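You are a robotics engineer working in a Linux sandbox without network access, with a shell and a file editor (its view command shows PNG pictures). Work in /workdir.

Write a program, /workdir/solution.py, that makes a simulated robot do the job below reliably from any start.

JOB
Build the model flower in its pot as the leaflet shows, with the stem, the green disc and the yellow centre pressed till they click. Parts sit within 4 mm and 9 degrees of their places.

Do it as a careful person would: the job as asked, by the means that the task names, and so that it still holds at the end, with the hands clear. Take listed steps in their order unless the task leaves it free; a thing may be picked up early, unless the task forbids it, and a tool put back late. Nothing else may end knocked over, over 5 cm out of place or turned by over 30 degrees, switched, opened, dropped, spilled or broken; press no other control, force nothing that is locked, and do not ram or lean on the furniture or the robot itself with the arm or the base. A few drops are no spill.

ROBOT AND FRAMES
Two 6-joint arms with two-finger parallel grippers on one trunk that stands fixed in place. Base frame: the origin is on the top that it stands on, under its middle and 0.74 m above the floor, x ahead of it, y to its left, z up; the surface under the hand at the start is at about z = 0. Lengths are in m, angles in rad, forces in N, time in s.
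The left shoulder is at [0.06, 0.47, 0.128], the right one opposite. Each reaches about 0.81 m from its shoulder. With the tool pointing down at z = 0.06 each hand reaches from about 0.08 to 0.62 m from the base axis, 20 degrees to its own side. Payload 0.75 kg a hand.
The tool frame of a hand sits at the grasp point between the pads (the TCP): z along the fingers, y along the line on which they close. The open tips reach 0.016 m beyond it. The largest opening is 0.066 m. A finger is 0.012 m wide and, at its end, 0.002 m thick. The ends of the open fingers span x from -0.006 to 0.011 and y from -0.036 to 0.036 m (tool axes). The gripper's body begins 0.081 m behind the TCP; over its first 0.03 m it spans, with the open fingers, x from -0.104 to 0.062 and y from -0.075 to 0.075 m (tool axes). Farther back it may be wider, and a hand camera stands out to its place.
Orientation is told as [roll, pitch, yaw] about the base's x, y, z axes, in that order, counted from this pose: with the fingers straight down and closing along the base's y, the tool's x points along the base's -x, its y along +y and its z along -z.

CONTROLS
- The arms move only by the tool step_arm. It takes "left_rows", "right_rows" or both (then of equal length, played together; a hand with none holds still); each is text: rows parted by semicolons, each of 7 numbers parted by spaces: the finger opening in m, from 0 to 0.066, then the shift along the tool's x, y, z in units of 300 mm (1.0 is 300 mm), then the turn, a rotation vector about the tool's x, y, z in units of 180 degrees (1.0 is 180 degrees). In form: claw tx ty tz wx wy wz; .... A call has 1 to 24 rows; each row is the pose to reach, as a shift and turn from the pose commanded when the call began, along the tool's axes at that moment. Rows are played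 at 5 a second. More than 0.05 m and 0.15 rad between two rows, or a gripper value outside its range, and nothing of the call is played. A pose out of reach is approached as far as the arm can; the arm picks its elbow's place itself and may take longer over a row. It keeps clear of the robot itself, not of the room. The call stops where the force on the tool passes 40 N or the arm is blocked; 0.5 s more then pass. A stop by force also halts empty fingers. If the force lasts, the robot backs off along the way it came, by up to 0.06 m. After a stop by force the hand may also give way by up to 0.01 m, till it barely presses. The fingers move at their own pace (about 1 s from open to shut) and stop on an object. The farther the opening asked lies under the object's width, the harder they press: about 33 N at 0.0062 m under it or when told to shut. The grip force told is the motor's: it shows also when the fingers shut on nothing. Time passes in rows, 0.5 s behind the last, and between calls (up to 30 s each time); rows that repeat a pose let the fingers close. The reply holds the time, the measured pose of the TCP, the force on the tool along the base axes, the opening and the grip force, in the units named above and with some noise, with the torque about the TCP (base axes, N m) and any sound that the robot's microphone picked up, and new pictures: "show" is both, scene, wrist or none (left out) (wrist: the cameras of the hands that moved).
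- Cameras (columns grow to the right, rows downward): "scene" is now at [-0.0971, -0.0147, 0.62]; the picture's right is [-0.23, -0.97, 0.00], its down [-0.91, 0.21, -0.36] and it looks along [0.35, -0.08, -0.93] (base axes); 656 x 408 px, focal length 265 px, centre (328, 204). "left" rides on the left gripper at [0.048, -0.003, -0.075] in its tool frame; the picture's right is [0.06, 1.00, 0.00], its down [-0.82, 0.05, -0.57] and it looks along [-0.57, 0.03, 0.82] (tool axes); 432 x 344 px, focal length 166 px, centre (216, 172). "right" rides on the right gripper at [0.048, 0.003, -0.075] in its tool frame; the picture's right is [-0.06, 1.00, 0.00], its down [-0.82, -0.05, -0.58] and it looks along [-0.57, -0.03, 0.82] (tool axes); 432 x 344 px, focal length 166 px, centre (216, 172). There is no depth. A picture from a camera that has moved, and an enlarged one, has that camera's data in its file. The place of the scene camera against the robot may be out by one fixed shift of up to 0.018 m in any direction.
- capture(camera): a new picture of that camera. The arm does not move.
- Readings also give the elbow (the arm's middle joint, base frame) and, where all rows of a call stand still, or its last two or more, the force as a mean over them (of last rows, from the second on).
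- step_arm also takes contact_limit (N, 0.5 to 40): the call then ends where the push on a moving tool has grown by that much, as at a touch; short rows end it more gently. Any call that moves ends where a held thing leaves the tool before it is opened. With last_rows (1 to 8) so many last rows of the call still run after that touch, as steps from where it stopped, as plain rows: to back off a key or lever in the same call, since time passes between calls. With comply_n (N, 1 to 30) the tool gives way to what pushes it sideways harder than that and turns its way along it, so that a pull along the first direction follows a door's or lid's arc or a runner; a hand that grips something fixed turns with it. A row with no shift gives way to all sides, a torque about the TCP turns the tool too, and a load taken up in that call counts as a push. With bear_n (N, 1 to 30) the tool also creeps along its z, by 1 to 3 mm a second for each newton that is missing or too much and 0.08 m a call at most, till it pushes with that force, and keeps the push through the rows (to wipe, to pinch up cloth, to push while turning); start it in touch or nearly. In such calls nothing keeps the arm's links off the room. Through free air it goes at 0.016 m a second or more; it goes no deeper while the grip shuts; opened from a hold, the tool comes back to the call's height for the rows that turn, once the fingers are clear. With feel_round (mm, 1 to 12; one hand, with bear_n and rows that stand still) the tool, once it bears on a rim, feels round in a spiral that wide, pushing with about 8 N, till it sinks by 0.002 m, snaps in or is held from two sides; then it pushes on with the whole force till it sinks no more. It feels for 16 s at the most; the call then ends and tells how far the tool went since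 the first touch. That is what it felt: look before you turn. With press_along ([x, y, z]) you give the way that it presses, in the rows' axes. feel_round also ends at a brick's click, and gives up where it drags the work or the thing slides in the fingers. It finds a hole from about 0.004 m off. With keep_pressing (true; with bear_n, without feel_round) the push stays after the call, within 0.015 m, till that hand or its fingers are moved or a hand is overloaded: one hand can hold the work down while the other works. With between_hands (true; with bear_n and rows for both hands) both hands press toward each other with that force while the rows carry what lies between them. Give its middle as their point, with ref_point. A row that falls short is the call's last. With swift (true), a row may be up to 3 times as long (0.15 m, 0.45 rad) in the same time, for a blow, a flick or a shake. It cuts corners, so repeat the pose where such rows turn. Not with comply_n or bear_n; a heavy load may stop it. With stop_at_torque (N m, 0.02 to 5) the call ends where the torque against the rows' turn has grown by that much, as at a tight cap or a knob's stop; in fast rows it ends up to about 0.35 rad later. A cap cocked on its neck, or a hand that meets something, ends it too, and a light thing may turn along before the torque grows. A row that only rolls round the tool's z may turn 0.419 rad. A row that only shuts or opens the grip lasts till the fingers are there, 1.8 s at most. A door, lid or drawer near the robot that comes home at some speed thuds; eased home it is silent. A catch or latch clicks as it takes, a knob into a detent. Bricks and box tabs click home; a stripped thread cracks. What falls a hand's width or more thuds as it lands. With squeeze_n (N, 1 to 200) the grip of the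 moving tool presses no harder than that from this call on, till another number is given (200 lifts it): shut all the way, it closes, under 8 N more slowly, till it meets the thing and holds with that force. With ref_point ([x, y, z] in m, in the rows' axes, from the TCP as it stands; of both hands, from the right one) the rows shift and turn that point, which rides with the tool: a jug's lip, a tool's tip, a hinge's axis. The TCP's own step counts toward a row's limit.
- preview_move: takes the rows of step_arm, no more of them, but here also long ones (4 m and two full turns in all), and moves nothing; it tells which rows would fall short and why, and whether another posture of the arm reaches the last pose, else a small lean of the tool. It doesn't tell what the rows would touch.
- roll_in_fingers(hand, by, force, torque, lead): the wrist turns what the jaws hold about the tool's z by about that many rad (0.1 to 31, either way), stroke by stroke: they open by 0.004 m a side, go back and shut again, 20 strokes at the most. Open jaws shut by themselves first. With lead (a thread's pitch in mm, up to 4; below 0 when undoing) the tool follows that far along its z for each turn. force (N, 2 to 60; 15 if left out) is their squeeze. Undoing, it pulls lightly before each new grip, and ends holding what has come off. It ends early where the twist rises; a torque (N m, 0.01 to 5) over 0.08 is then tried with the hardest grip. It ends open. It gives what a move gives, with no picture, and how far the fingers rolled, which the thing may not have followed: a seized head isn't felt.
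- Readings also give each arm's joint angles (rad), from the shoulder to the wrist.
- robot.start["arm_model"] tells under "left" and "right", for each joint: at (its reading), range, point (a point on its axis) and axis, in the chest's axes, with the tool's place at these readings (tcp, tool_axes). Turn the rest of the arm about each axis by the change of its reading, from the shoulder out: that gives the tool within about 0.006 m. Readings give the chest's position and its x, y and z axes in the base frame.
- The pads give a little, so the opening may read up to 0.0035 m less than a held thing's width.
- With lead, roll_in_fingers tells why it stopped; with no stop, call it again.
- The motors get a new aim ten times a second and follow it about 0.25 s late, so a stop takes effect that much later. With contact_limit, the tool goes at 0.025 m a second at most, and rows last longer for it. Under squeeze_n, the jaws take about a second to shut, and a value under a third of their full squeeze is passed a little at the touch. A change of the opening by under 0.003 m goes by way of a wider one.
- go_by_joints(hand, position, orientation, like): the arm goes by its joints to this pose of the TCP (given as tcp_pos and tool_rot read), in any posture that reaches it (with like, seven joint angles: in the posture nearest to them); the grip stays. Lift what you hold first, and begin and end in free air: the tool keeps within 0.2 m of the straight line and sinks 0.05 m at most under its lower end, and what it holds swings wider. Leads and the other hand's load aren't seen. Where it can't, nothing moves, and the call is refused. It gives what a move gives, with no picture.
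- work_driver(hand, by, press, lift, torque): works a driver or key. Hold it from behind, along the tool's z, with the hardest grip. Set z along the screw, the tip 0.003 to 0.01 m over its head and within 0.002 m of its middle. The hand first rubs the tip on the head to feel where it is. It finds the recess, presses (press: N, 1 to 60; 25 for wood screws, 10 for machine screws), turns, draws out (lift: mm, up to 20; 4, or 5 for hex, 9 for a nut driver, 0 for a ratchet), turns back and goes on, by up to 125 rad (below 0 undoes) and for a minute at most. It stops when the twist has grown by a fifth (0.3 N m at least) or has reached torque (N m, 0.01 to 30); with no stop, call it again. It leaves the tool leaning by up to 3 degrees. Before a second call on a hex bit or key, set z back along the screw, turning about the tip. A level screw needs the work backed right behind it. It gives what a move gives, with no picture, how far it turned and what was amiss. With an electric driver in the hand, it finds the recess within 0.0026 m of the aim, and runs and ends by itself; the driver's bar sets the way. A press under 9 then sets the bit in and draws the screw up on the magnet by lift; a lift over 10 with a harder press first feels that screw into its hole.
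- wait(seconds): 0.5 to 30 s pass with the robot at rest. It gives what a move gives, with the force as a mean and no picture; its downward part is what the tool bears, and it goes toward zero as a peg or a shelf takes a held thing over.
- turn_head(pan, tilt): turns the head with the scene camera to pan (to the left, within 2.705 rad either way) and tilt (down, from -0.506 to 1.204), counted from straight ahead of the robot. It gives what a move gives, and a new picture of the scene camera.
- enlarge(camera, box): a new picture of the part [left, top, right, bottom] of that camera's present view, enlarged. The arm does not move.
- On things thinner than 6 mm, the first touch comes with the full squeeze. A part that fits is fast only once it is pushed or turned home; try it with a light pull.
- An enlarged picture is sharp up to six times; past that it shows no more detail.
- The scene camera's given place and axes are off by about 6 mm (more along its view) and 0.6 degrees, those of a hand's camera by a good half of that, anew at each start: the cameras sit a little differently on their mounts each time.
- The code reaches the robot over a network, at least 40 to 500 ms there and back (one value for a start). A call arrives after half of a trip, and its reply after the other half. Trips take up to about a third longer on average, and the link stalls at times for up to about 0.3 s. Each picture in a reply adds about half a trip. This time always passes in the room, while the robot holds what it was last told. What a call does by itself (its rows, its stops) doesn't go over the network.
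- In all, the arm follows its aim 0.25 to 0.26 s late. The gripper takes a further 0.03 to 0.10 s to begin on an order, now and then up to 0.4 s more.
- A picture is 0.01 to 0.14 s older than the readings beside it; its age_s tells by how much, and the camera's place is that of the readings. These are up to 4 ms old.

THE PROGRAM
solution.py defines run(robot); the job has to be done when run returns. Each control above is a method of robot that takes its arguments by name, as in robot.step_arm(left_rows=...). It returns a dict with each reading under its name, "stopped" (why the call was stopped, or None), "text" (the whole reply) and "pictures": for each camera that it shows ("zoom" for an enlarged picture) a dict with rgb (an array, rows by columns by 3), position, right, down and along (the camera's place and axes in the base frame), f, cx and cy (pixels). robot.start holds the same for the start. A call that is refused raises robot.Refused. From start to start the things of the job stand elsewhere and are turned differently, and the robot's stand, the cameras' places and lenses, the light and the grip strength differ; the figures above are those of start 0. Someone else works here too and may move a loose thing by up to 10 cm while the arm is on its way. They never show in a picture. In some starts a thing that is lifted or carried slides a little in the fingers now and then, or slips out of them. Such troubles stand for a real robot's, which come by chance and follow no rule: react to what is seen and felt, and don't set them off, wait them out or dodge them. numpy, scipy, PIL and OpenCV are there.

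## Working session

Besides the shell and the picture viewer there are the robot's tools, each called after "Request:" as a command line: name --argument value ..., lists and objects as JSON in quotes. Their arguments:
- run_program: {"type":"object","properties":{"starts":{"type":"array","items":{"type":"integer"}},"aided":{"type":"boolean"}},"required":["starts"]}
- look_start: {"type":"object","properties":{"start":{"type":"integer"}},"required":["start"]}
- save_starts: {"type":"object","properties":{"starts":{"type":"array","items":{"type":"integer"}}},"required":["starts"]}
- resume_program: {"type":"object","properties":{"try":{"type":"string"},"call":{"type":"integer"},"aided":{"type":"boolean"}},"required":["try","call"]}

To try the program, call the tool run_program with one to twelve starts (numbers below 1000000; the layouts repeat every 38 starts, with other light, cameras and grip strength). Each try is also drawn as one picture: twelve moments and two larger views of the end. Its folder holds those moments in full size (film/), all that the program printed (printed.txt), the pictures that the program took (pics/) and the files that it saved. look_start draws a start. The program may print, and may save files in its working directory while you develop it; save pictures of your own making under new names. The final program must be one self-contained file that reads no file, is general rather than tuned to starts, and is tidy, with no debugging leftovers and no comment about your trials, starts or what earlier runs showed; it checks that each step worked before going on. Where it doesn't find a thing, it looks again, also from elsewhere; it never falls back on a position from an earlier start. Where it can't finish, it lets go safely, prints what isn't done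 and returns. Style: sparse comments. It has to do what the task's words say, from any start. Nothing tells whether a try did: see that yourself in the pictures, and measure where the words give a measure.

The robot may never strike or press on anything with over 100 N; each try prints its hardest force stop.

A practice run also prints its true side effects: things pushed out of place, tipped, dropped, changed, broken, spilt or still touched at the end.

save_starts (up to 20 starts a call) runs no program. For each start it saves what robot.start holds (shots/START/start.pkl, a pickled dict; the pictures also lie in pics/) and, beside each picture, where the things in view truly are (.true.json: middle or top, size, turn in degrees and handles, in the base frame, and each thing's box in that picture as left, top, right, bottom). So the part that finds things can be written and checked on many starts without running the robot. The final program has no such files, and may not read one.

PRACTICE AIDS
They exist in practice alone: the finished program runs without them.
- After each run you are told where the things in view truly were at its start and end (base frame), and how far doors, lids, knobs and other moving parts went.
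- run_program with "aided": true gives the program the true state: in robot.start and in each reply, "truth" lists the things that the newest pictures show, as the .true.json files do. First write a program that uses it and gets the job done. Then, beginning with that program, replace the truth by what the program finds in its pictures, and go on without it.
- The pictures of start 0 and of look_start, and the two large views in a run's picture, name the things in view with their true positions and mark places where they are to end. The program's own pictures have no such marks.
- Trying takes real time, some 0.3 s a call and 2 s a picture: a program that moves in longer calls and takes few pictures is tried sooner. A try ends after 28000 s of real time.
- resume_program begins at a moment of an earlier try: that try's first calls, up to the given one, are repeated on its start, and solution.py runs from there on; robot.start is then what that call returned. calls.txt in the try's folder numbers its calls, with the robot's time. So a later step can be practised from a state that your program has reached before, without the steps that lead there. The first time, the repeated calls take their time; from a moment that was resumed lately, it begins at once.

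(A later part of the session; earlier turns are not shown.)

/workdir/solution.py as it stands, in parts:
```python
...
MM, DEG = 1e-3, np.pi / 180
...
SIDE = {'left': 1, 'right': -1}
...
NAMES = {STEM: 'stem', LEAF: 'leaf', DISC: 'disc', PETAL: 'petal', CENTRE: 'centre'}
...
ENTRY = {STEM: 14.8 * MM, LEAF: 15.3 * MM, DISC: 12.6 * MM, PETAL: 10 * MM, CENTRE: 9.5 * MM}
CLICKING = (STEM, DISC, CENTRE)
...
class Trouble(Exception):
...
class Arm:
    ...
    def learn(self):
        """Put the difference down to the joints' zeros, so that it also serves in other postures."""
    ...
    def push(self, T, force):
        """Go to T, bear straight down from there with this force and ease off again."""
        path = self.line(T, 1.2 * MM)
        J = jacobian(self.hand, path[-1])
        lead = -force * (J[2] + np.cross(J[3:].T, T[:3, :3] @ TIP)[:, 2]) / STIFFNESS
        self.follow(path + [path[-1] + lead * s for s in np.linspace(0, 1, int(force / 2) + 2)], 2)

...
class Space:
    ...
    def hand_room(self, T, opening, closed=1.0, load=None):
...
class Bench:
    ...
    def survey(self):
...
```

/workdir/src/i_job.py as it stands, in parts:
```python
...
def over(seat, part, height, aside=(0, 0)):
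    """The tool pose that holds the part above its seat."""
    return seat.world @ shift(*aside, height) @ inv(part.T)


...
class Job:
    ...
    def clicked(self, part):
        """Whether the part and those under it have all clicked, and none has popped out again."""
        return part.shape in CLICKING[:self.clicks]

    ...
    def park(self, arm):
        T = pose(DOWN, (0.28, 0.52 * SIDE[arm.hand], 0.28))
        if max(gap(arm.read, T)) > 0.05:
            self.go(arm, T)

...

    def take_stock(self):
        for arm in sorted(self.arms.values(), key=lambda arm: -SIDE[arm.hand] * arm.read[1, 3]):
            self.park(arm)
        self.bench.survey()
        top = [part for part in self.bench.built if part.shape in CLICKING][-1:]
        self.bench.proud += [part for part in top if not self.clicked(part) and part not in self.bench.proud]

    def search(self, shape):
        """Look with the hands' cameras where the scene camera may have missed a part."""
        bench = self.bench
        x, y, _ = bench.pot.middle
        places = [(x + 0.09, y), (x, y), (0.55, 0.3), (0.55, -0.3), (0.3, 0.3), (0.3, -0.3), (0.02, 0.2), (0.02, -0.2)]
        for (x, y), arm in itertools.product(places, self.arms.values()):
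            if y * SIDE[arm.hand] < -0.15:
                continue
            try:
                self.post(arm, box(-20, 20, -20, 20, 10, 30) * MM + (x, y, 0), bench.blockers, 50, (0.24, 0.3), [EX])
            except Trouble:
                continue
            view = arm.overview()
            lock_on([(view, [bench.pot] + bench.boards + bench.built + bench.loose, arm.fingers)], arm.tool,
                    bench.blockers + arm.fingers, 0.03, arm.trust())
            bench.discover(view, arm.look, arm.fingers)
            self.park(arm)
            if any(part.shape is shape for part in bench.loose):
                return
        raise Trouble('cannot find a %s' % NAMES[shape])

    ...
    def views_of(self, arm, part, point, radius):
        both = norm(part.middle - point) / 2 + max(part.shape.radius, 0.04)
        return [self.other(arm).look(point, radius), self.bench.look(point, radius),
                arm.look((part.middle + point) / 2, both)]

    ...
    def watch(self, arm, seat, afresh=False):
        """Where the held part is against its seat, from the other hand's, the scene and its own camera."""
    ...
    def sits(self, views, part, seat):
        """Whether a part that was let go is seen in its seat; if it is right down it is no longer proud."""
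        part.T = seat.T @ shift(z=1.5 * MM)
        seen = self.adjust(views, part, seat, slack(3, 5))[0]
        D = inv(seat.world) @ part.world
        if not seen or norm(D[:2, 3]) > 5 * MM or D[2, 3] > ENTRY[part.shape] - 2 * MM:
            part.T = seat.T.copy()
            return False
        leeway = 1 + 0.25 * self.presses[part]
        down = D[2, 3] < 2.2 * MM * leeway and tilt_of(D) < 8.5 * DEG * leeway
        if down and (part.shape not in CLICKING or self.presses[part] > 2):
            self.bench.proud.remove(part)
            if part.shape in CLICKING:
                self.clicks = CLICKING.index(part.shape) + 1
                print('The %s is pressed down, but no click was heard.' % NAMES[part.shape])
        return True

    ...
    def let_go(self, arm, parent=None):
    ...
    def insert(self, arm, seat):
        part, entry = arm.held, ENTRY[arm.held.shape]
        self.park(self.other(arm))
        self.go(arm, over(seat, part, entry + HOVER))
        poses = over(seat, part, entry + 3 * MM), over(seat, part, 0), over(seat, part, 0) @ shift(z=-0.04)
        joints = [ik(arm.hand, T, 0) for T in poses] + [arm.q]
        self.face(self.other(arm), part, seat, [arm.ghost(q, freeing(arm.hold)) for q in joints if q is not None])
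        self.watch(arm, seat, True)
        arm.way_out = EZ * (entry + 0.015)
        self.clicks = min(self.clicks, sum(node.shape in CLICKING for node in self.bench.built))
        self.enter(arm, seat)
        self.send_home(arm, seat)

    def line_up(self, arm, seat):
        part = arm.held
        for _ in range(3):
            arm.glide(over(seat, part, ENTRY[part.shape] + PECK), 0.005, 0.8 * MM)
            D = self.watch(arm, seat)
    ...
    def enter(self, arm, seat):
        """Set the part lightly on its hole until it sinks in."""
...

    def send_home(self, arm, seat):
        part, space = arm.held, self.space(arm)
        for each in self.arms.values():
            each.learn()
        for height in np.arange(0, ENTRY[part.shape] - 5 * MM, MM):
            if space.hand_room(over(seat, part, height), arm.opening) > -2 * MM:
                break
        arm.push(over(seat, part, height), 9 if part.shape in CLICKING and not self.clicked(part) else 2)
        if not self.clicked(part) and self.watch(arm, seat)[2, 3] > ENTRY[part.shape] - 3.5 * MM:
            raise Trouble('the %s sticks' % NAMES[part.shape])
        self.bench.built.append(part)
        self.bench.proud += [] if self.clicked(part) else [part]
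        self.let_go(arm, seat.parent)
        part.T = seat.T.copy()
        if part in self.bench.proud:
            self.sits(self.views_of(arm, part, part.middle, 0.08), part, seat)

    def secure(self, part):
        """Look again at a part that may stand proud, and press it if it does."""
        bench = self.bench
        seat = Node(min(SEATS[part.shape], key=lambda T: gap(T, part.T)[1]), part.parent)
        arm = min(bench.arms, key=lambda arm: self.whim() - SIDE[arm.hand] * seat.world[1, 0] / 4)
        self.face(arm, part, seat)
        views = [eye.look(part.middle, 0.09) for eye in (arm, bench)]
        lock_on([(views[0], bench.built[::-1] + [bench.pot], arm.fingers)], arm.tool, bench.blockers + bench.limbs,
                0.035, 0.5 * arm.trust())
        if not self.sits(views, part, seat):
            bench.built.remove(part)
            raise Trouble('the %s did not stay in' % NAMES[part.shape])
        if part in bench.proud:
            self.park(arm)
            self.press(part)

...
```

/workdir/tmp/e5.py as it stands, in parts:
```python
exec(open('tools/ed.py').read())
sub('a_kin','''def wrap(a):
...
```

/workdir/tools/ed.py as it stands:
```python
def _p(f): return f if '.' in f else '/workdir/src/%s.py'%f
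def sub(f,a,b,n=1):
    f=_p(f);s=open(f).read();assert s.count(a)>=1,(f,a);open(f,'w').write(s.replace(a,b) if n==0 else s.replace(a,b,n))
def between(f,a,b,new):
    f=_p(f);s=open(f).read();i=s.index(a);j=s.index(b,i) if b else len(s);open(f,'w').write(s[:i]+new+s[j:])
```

Request:
run_program --starts '[68,0,20,14]' --aided true

```text
start 68: the program ran to its end; ended at 1356 s after 875 calls; force stops 0; side effects: none; picture: runs/030_start68/film.png
truly, at the start (base frame, m): weighted flower pot middle [0.248, 0.014, 0.033], turned -42.0 degrees; model petal middle [0.287, 0.237, 0.009], turned 86.0 degrees; model petal middle [0.371, -0.046, 0.003], turned 12.0 degrees; model petal middle [0.253, 0.426, 0.003], turned -87.0 degrees; model petal middle [0.391, 0.042, 0.003], turned 173.0 degrees; model petal middle [0.358, -0.373, 0.008], turned -149.0 degrees; model petal middle [0.212, -0.164, 0.016], turned -28.0 degrees; model petal middle [0.258, -0.293, 0.009], turned -76.0 degrees; model petal middle [0.283, -0.103, 0.008], turned -86.0 degrees; model leaf middle [0.018, 0.177, 0.005], turned 146.0 degrees; model leaf middle [0.062, -0.257, 0.005], turned 107.0 degrees; model stem middle [0.34, 0.165, 0.075], turned -90.0 degrees; slotted blossom disc middle [0.348, -0.22, 0.025], turned 12.0 degrees; yellow flower centre middle [0.454, 0.273, 0.011], turned 175.0 degrees; stem parts board middle [0.28, 0.225, 0.012], turned -90.0 degrees; blossom parts board middle [0.28, -0.245, 0.012], turned -90.0 degrees
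truly, at the end (base frame, m): weighted flower pot middle [0.236, 0.004, 0.033], turned -41.0 degrees; model petal middle [0.24, -0.048, 0.2], turned -86.0 degrees; model petal middle [0.288, 0.008, 0.2], turned 4.0 degrees; model petal middle [0.275, -0.031, 0.2], turned -41.0 degrees; model petal middle [0.202, -0.035, 0.2], turned -131.0 degrees; model petal middle [0.197, 0.037, 0.2], turned 139.0 degrees; model petal middle [0.233, 0.055, 0.2], turned 94.0 degrees; model petal middle [0.27, 0.042, 0.2], turned 49.0 degrees; model petal middle [0.185, 0.0, 0.2], turned -176.0 degrees; model leaf middle [0.189, 0.045, 0.091], turned 139.0 degrees; model leaf middle [0.283, -0.038, 0.091], turned -41.0 degrees; model stem middle [0.236, 0.004, 0.117], turned 48.0 degrees; slotted blossom disc middle [0.236, 0.004, 0.19], turned 49.0 degrees; yellow flower centre middle [0.236, 0.004, 0.211], turned 102.0 degrees; blossom parts board middle [0.284, -0.241, 0.012], turned -92.0 degrees; stem parts board middle [0.28, 0.225, 0.012], turned -90.0 degrees
 1354 !! The flower is built.

start 0: the program ran to its end; ended at 1398 s after 775 calls; force stops 0; side effects: none; picture: runs/030_start0/film.png
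truly, at the start (base frame, m): weighted flower pot middle [0.384, 0.051, 0.033], turned 91.0 degrees; model petal middle [0.114, 0.305, 0.003], turned 97.0 degrees; model petal middle [0.292, 0.205, 0.009], turned 88.0 degrees; model petal middle [0.402, 0.281, 0.009], turned 5.0 degrees; model petal middle [0.226, 0.09, 0.003], turned 177.0 degrees; model petal middle [0.292, -0.217, 0.009], turned -20.0 degrees; model petal middle [0.103, -0.164, 0.003], turned -94.0 degrees; model petal middle [0.428, -0.328, 0.006], turned -93.0 degrees; model petal middle [0.292, -0.056, 0.003], turned 160.0 degrees; model leaf middle [0.113, 0.081, 0.005], turned -37.0 degrees; model leaf middle [0.402, -0.414, 0.005], turned -8.0 degrees; model stem middle [0.39, 0.215, 0.075], turned -90.0 degrees; slotted blossom disc middle [0.444, -0.14, 0.025], turned -56.0 degrees; yellow flower centre middle [0.187, 0.281, 0.013], turned 93.0 degrees; stem parts board middle [0.33, 0.275, 0.012], turned -90.0 degrees; blossom parts board middle [0.33, -0.195, 0.012], turned -90.0 degrees
truly, at the end (base frame, m): weighted flower pot middle [0.393, 0.051, 0.033], turned 91.0 degrees; model petal middle [0.394, 0.0, 0.2], turned -89.0 degrees; model petal middle [0.392, 0.103, 0.2], turned 91.0 degrees; model petal middle [0.43, 0.015, 0.2], turned -44.0 degrees; model petal middle [0.342, 0.051, 0.2], turned -179.0 degrees; model petal middle [0.429, 0.088, 0.2], turned 46.0 degrees; model petal middle [0.445, 0.052, 0.2], turned 1.0 degrees; model petal middle [0.357, 0.014, 0.2], turned -134.0 degrees; model petal middle [0.356, 0.087, 0.2], turned 136.0 degrees; model leaf middle [0.392, 0.114, 0.091], turned 91.0 degrees; model leaf middle [0.394, -0.011, 0.091], turned -89.0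 degrees; model stem middle [0.393, 0.051, 0.117], turned -88.0 degrees; slotted blossom disc middle [0.393, 0.051, 0.19], turned -89.0 degrees; yellow flower centre middle [0.393, 0.051, 0.211], turned -157.0 degrees; stem parts board middle [0.33, 0.275, 0.012], turned -90.0 degrees; blossom parts board middle [0.331, -0.196, 0.012], turned -90.0 degrees
 1394 !! The flower is built.

start 20: the program ran to its end; ended at 1242 s after 849 calls; force stops 0; side effects: none; picture: runs/030_start20/film.png
truly, at the start (base frame, m): weighted flower pot middle [0.392, -0.016, 0.033], turned 179.0 degrees; model petal middle [0.244, 0.301, 0.006], turned 137.0 degrees; model petal middle [0.302, 0.216, 0.009], turned 73.0 degrees; model petal middle [0.175, 0.246, 0.003], turned 86.0 degrees; model petal middle [0.221, 0.054, 0.005], turned 1.0 degrees; model petal middle [0.513, -0.339, 0.003], turned 164.0 degrees; model petal middle [0.28, -0.291, 0.009], turned 14.0 degrees; model petal middle [0.288, -0.04, 0.003], turned -118.0 degrees; model petal middle [0.305, -0.509, 0.003], turned -22.0 degrees; model leaf middle [0.579, 0.296, 0.005], turned -16.0 degrees; model leaf middle [0.242, -0.16, 0.01], turned -24.0 degrees; model stem middle [0.39, 0.115, 0.075], turned -90.0 degrees; slotted blossom disc middle [0.426, -0.196, 0.025], turned 34.0 degrees; yellow flower centre middle [0.434, 0.166, 0.017], turned -157.0 degrees; stem parts board middle [0.33, 0.175, 0.012], turned -90.0 degrees; blossom parts board middle [0.33, -0.295, 0.012], turned -90.0 degrees
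truly, at the end (base frame, m): weighted flower pot middle [0.387, -0.025, 0.033], turned 179.0 degrees; model petal middle [0.387, -0.077, 0.2], turned -90.0 degrees; model petal middle [0.351, 0.012, 0.2], turned 135.0 degrees; model petal middle [0.423, -0.062, 0.2], turned -45.0 degrees; model petal middle [0.439, -0.026, 0.2], turned 0.0 degrees; model petal middle [0.351, -0.062, 0.2], turned -135.0 degrees; model petal middle [0.388, 0.026, 0.2], turned 90.0 degrees; model petal middle [0.336, -0.025, 0.2], turned 180.0 degrees; model petal middle [0.424, 0.011, 0.2], turned 45.0 degrees; model leaf middle [0.45, -0.026, 0.091], turned -1.0 degrees; model leaf middle [0.324, -0.024, 0.091], turned 179.0 degrees; model stem middle [0.387, -0.025, 0.117], turned -1.0 degrees; slotted blossom disc middle [0.387, -0.025, 0.19], turned 90.0 degrees; yellow flower centre middle [0.387, -0.025, 0.211], turned -72.0 degrees; blossom parts board middle [0.33, -0.295, 0.012], turned -90.0 degrees; stem parts board middle [0.33, 0.175, 0.012], turned -90.0 degrees
 1240 !! The flower is built.

start 14: the program ran to its end; ended at 1127 s after 839 calls; force stops 0; side effects: none; picture: runs/030_start14/film.png
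truly, at the start (base frame, m): weighted flower pot middle [0.323, -0.033, 0.033], turned 49.0 degrees; model petal middle [0.245, 0.296, 0.009], turned 118.0 degrees; model petal middle [0.358, 0.303, 0.009], turned 8.0 degrees; model petal middle [0.125, 0.283, 0.003], turned -69.0 degrees; model petal middle [0.159, 0.11, 0.008], turned 95.0 degrees; model petal middle [0.122, -0.272, 0.003], turned 82.0 degrees; model petal middle [0.398, -0.179, 0.007], turned -128.0 degrees; model petal middle [0.196, -0.432, 0.003], turned 106.0 degrees; model petal middle [0.39, -0.262, 0.01], turned 18.0 degrees; model leaf middle [0.262, 0.401, 0.005], turned -107.0 degrees; model leaf middle [0.39, -0.327, 0.008], turned 146.0 degrees; model stem middle [0.34, 0.165, 0.075], turned -90.0 degrees; slotted blossom disc middle [0.298, -0.177, 0.025], turned 28.0 degrees; yellow flower centre middle [0.267, 0.216, 0.017], turned -84.0 degrees; stem parts board middle [0.28, 0.225, 0.012], turned -90.0 degrees; model flower leaflet middle [0.555, -0.049, 0.133], turned -89.0 degrees
truly, at the end (base frame, m): weighted flower pot middle [0.315, -0.034, 0.033], turned 42.0 degrees; model petal middle [0.349, -0.073, 0.2], turned -49.0 degrees; model petal middle [0.312, -0.085, 0.2], turned -94.0 degrees; model petal middle [0.281, 0.005, 0.2], turned 131.0 degrees; model petal middle [0.319, 0.018, 0.2], turned 86.0 degrees; model petal middle [0.264, -0.03, 0.2], turned 176.0 degrees; model petal middle [0.276, -0.068, 0.2], turned -139.0 degrees; model petal middle [0.367, -0.037, 0.2], turned -4.0 degrees; model petal middle [0.354, 0.001, 0.2], turned 41.0 degrees; model leaf middle [0.362, 0.008, 0.091], turned 42.0 degrees; model leaf middle [0.269, -0.076, 0.091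], turned -138.0 degrees; model stem middle [0.315, -0.034, 0.117], turned 44.0 degrees; slotted blossom disc middle [0.315, -0.034, 0.19], turned 41.0 degrees; yellow flower centre middle [0.315, -0.034, 0.211], turned 139.0 degrees; blossom parts board middle [0.281, -0.245, 0.012], turned -90.0 degrees; stem parts board middle [0.28, 0.225, 0.012], turned -90.0 degrees
 1124 !! The flower is built.
```

```bash
cd /workdir && for s in 68 0 20 14; do echo == $s; grep -E "INJECT|pull|heard|PRESS|!!|SECURE (stem|disc|centre)| push " runs/030_start$s/log.txt | cut -c1-110 | sed 's/  */ /g' | tr '\n' ';' | cut -c1-2200; echo; done
```

```text
== 68
 106 >> heard: snap; 106 INJECT pull stem; 109 pull 2 [-0.1 -0.3 0.1] 1; 111 pull 4 [-0.4 -0.5 0.1] 1; 113 pull 6 [-0.9 -0.4 0.7] 1; 115 pull 8 [-1.8 -1.4 1.6] 1; 117 pull 11 [-2.6 -1.5 0.9] 1; 119 pull 14 [-3.1 -1.5 1.2] 1; 122 pull 18 [-3.9 -1.5 2. ] 1; 411 >> heard: snap; 411 INJECT pull disc; 413 pull 2 [0.1 0.1 0.1] 2; 415 pull 4 [ 0.1 0. -0.1] 2; 417 pull 6 [ 0.2 0.1 -0.1] 2; 420 pull 8 [ 0.5 -0.3 0.6] 2; 422 pull 11 [ 0.3 -0.1 2.6] 2; 424 pull 14 [-0.3 -0.9 3.1] 2; 426 pull 18 [-0.2 -0.8 5.1] 2; 900 PRESS petal; 912 push 5 [-0.6 0.3 -2.1]; 1136 !! Setback: the petal sat badly in the fingers.; 1300 >> heard: snap; 1300 INJECT pull centre; 1302 >> heard: pop; 1302 pull 2 [ 0. -0.4 2.7] 2; 1318 SECURE centre; 1334 PRESS centre; 1347 >> heard: snap; 1347 push 6 [ 0.2 0.6 -0. ]; 1354 !! The flower is built.;

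== 0
 112 >> heard: snap; 112 INJECT pull stem; 114 pull 2 [ 0.1 -0.1 0.1] 1; 117 pull 4 [0.3 0.3 0.1] 1; 119 pull 6 [0.5 0.5 0.1] 1; 121 pull 8 [0.7 0.7 0.2] 1; 124 pull 11 [1.1 1.2 0.6] 1; 126 pull 14 [1.8 1.8 1. ] 1; 128 pull 18 [2.7 1.5 2.6] 1; 452 >> heard: snap; 452 INJECT pull disc; 454 pull 2 [-0.3 -0.3 0.2] 2; 456 pull 4 [-0.1 0.1 0.3] 2; 459 pull 6 [-0.3 -0.5 0.4] 2; 461 pull 8 [ 0. -0.8 0.5] 2; 463 pull 11 [ 0.2 -1.4 0.5] 2; 466 pull 14 [ 0.7 -1.6 3.3] 2; 468 pull 18 [ 1.9 -1.1 5.7] 2; 954 PRESS petal; 970 push 5 [-0.4 0.2 -1.1]; 1332 >> heard: snap; 1335 INJECT pull centre; 1337 >> heard: pop; 1337 pull 2 [0.2 0.1 1.9] 2; 1354 SECURE centre; 1371 PRESS centre; 1387 >> heard: snap; 1387 push 6 [-0.2 0.5 0.2]; 1394 !! The flower is built.;

== 20
 92 >> heard: snap; 92 INJECT pull stem; 94 pull 2 [-0.1 -0.1 0.2] 1; 96 pull 4 [-0.9 -0.3 -0. ] 1; 98 pull 6 [-1.4 -0.6 0. ] 1; 100 pull 8 [-1.4 -0.5 0.3] 1; 102 pull 11 [-2. -0.9 0.5] 1; 104 pull 14 [-1.8 -1.3 1.8] 1; 107 pull 18 [-2.3 -1.6 2.4] 1; 404 >> heard: snap; 404 INJECT pull disc; 406 pull 2 [-0.4 -0.8 0.2] 2; 408 pull 4 [-0.6 -1.4 0. ] 2; 411 pull 6 [-0.4 -1.8 -0.1] 2; 413 pull 8 [ 0.1 -2.3 1.2] 2; 415 pull 11 [ 0.1 -2.4 4.5] 2; 417 pull 14 [ 0.1 -2.4 5.3] 2; 419 pull 18 [-0.1 -2.4 6.5] 2; 891 PRESS petal; 905 push 5 [ 0. -0.3 -1.6]; 1187 >> heard: snap; 1189 INJECT pull centre; 1191 >> heard: pop; 1191 pull 2 [-0.1 0.3 2.4] 2; 1207 SECURE centre; 1221 PRESS centre; 1234 >> heard: snap; 1234 push 6 [-0.2 -0. -0.1]; 1240 !! The flower is built.;

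== 14
 88 >> heard: snap; 88 INJECT pull stem; 90 pull 2 [-0.1 0.1 0.1] 1; 92 pull 4 [-0.9 -0.5 0.2] 1; 94 pull 6 [-1.4 -0.7 0.2] 1; 96 pull 8 [-2.2 -0.9 0.5] 1; 98 pull 11 [-3. -1.5 1.5] 1; 100 pull 14 [-4. -3.1 3.4] 1; 102 pull 18 [-4. -3.8 3.7] 1; 348 >> heard: snap; 348 INJECT pull disc; 350 pull 2 [-0.1 -0.2 -0. ] 2; 352 pull 4 [-0.1 -0.2 -0. ] 2; 354 pull 6 [-0.2 -0. -0. ] 2; 356 pull 8 [-0.2 0. -0.1] 2; 358 pull 11 [0.4 0.3 2.9] 2; 360 pull 14 [ 1.9 -0. 3.3] 2; 362 pull 18 [1.6 0.4 4.9] 2; 978 PRESS petal; 991 push 5 [-0.3 0.1 -2.9]; 1068 >> heard: snap; 1070 >> heard: pop; 1072 >> heard: snap; 1089 SECURE centre; 1104 PRESS centre; 1117 push 6 [ 0.1 -0.8 1.2]; 1124 !! The flower is built.;
```

```bash
cd /workdir && python3 - <<'E'
exec(open('tools/ed.py').read())
between('i_job',"    def take_stock(self):","    def search(self, shape):",'''    def take_stock(self):
        bench = self.bench
        for arm in sorted(bench.arms, key=lambda arm: -SIDE[arm.hand] * arm.read[1, 3]):
            self.park(arm)
        bench.survey()
        doubtful = bench.proud + [part for part in bench.built if part.shape in CLICKING][-1:]
        bench.proud = [part for part in bench.built if part in doubtful and not self.clicked(part)]

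''')
between('i_job',"    def send_home(self, arm, seat):","    def secure(self, part):",'''    def send_home(self, arm, seat):
        """Push the part in as far as the fingers may follow it."""
        part, space = arm.held, self.space(arm)
        for height in np.arange(0, ENTRY[part.shape] - 5 * MM, MM):
            if space.hand_room(over(seat, part, height), arm.opening) > -2 * MM:
                break
        arm.push(over(seat, part, height), 9 if part.shape in CLICKING else 2)
        if not self.clicked(part) and self.watch(arm, seat)[2, 3] > ENTRY[part.shape] - 3.5 * MM:
            raise Trouble('the %s sticks' % NAMES[part.shape])

    def leave(self, arm, seat):
        part = arm.held
        self.bench.built.append(part)
        self.bench.proud.append(part)
        self.let_go(arm, seat.parent)
        part.T = seat.T.copy()
        if not self.clicked(part):
            self.sits(self.views_of(arm, part, part.middle, 0.08), part, seat)

''')
sub('i_job',"""        self.enter(arm, seat)
        self.send_home(arm, seat)
""","""        self.enter(arm, seat)
        for each in self.arms.values():
            each.learn()
        if not self.clicked(part):
            self.send_home(arm, seat)
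        self.leave(arm, seat)
""")
sub('i_job',"""                self.bench.proud.remove(part)
                break
""","""                break
""")
E
sed -n 338,440p src/i_job.py; cat src/*.py > solution.py; python3 -c "import solution"; python3 -m pyflakes solution.py 2>&1 | head; wc solution.py
```

```text
    def insert(self, arm, seat):
        part, entry = arm.held, ENTRY[arm.held.shape]
        self.park(self.other(arm))
        self.go(arm, over(seat, part, entry + HOVER))
        poses = over(seat, part, entry + 3 * MM), over(seat, part, 0), over(seat, part, 0) @ shift(z=-0.04)
        joints = [ik(arm.hand, T, 0) for T in poses] + [arm.q]
        self.face(self.other(arm), part, seat, [arm.ghost(q, freeing(arm.hold)) for q in joints if q is not None])
        self.watch(arm, seat, True)
        arm.way_out = EZ * (entry + 0.015)
        self.clicks = min(self.clicks, sum(node.shape in CLICKING for node in self.bench.built))
        self.enter(arm, seat)
        for each in self.arms.values():
            each.learn()
        if not self.clicked(part):
            self.send_home(arm, seat)
        self.leave(arm, seat)

    def line_up(self, arm, seat):
        part = arm.held
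        for _ in range(3):
            arm.glide(over(seat, part, ENTRY[part.shape] + PECK), 0.005, 0.8 * MM)
            D = self.watch(arm, seat)
            if norm(foot_of(part, seat)) < 1.2 * MM and norm(rotvec(D)) < 3 * DEG:
                break

    def enter(self, arm, seat):
        """Set the part lightly on its hole until it sinks in."""
        part, entry, drift = arm.held, ENTRY[arm.held.shape], np.zeros(2)
        for attempt in range(12):
            spot = self.rng.normal(0, 0.1 * MM * attempt, 2) * (attempt % 3 > 0)
            if attempt:
                arm.glide(over(seat, part, entry + PECK, spot - drift), 0.002)
            if attempt % 3 == 0:
                self.line_up(arm, seat)
            arm.push(over(seat, part, entry - PECK, spot - drift), 5)
            if self.clicked(part) or self.watch(arm, seat)[2, 3] < entry - PECK:
                return
            drift += 0.6 * np.clip(foot_of(part, seat) - spot, -1.5 * MM, 1.5 * MM)
        raise Trouble('the %s would not go in' % NAMES[part.shape])

    def send_home(self, arm, seat):
        """Push the part in as far as the fingers may follow it."""
        part, space = arm.held, self.space(arm)
        for height in np.arange(0, ENTRY[part.shape] - 5 * MM, MM):
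            if space.hand_room(over(seat, part, height), arm.opening) > -2 * MM:
                break
        arm.push(over(seat, part, height), 9 if part.shape in CLICKING else 2)
        if not self.clicked(part) and self.watch(arm, seat)[2, 3] > ENTRY[part.shape] - 3.5 * MM:
            raise Trouble('the %s sticks' % NAMES[part.shape])

    def leave(self, arm, seat):
        part = arm.held
        self.bench.built.append(part)
        self.bench.proud.append(part)
        self.let_go(arm, seat.parent)
        part.T = seat.T.copy()
        if not self.clicked(part):
            self.sits(self.views_of(arm, part, part.middle, 0.08), part, seat)

    def secure(self, part):
        """Look again at a part that may stand proud, and press it if it does."""
        bench = self.bench
        seat = Node(min(SEATS[part.shape], key=lambda T: gap(T, part.T)[1]), part.parent)
        arm = min(bench.arms, key=lambda arm: self.whim() - SIDE[arm.hand] * seat.world[1, 0] / 4)
        self.face(arm, part, seat)
        views = [eye.look(part.middle, 0.09) for eye in (arm, bench)]
        lock_on([(views[0], bench.built[::-1] + [bench.pot], arm.fingers)], arm.tool, bench.blockers + bench.limbs,
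                0.035, 0.5 * arm.trust())
        if not self.sits(views, part, seat):
            bench.built.remove(part)
            raise Trouble('the %s did not stay in' % NAMES[part.shape])
        if part in bench.proud:
            self.park(arm)
            self.press(part)

    def press(self, part):
        """Push a part home with the closed fingertips."""
        top = {STEM: (0, 0, 119.2), LEAF: (-2.5, 0, 15.3), DISC: (0, 0, 9.5), PETAL: (-1, 0, 3.8), CENTRE: (0, 0, 22)}
        planner, options = Planner(self.bench, part, {}, [], self.rng), []
        for hold in holds('top', 0, top[part.shape], 0.5, all_round(-EZ), (5, 20, 35)):
            T = part.world @ hold.T
            own = min(part.shape.distance(apply(hold.T, finger.dots)).min() for finger in FINGERS.values())
            cost = planner.through(hold, [(T, -2)], 0) + planner.through(hold, [(shift(z=0.03) @ T, 3)], 0.04)
            options.append((cost + risk(own + 2 * MM) + 3 * hold.T[2, 2] + self.whim(), hold))
        cost, hold = min(options, key=lambda option: option[0])
        if cost == NEVER:
            raise Trouble('cannot get at the %s to press it' % NAMES[part.shape])
        arm = self.arms[hold.hand]
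        arm.claw = 0.04
        self.go(arm, shift(z=0.03) @ part.world @ hold.T)
        self.aim(arm, part, True)
        arm.grip(0.001)
        arm.way_out, T = EZ * 0.03, part.world @ hold.T
        for force in (6, 11, 16) if part.shape in CLICKING else (5,):
            arm.glide(shift(z=4 * MM) @ T, 0.005, MM)
            arm.push(T, force + 2 * min(self.presses[part], 3))
            if self.clicked(part):
                break
        self.presses[part] += 1
        self.back_off(arm)

    # ------------------------------------------------------------ deciding
python3.13: No module named pyflakes
  2139  13025 102657 solution.py
```

```bash
cd /workdir && grep -n "#" solution.py | cut -c1-150; grep -n "open(\|pickle\|imwrite\|truth\|print(\|time\b" solution.py | cut -c1-140; md5sum solution.py
```

```text
24:# ---------------------------------------------------------------- poses
89:# ---------------------------------------------------------------- arm kinematics
157:# ---------------------------------------------------------------- shapes
235:# ---------------------------------------------------------------- the kit and the robot (sizes in mm)
259:# What each part goes into, and its places there.
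265:# How far above its place a part begins to enter.
268:# The ways a part can lie, as (roll, pitch); the usual one comes first.
303:# The arms refuse to come closer to the robot itself than this.
310:# ---------------------------------------------------------------- pictures
473:# ---------------------------------------------------------------- fitting shapes to pictures
602:                    # All edges of a set may be off by one common fraction of a pixel.
666:# ---------------------------------------------------------------- one arm
871:# ---------------------------------------------------------------- keeping clear
995:# ---------------------------------------------------------------- finding things
1080:        # Proud parts are those built ones that are not known to be right down in their seats.
1310:# ---------------------------------------------------------------- ways to hold the parts
1468:            # The hidden socket may lie an eighth of a turn further round.
1586:# ---------------------------------------------------------------- the job
1588:# Height of the mouth above the seat, and the elevation from which the other hand watches it.
1631:    # ------------------------------------------------------------ moving
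1661:    # ------------------------------------------------------------ looking
1820:    # ------------------------------------------------------------ handling
2023:    # ------------------------------------------------------------ deciding
2038:        # What lies by the pot is harder to get at once the flower spreads over it.
1817:                print('The %s is pressed down, but no click was heard.' % NAMES[part.shape])
2119:                print('Setback: %s.' % trouble)
2137:            print('Stopped: %s.' % trouble)
2139:    print('Not done: %s.' % undone if undone else 'The flower is built.')
f385ddc466b13be3a18273608a81d5a7  solution.py
```

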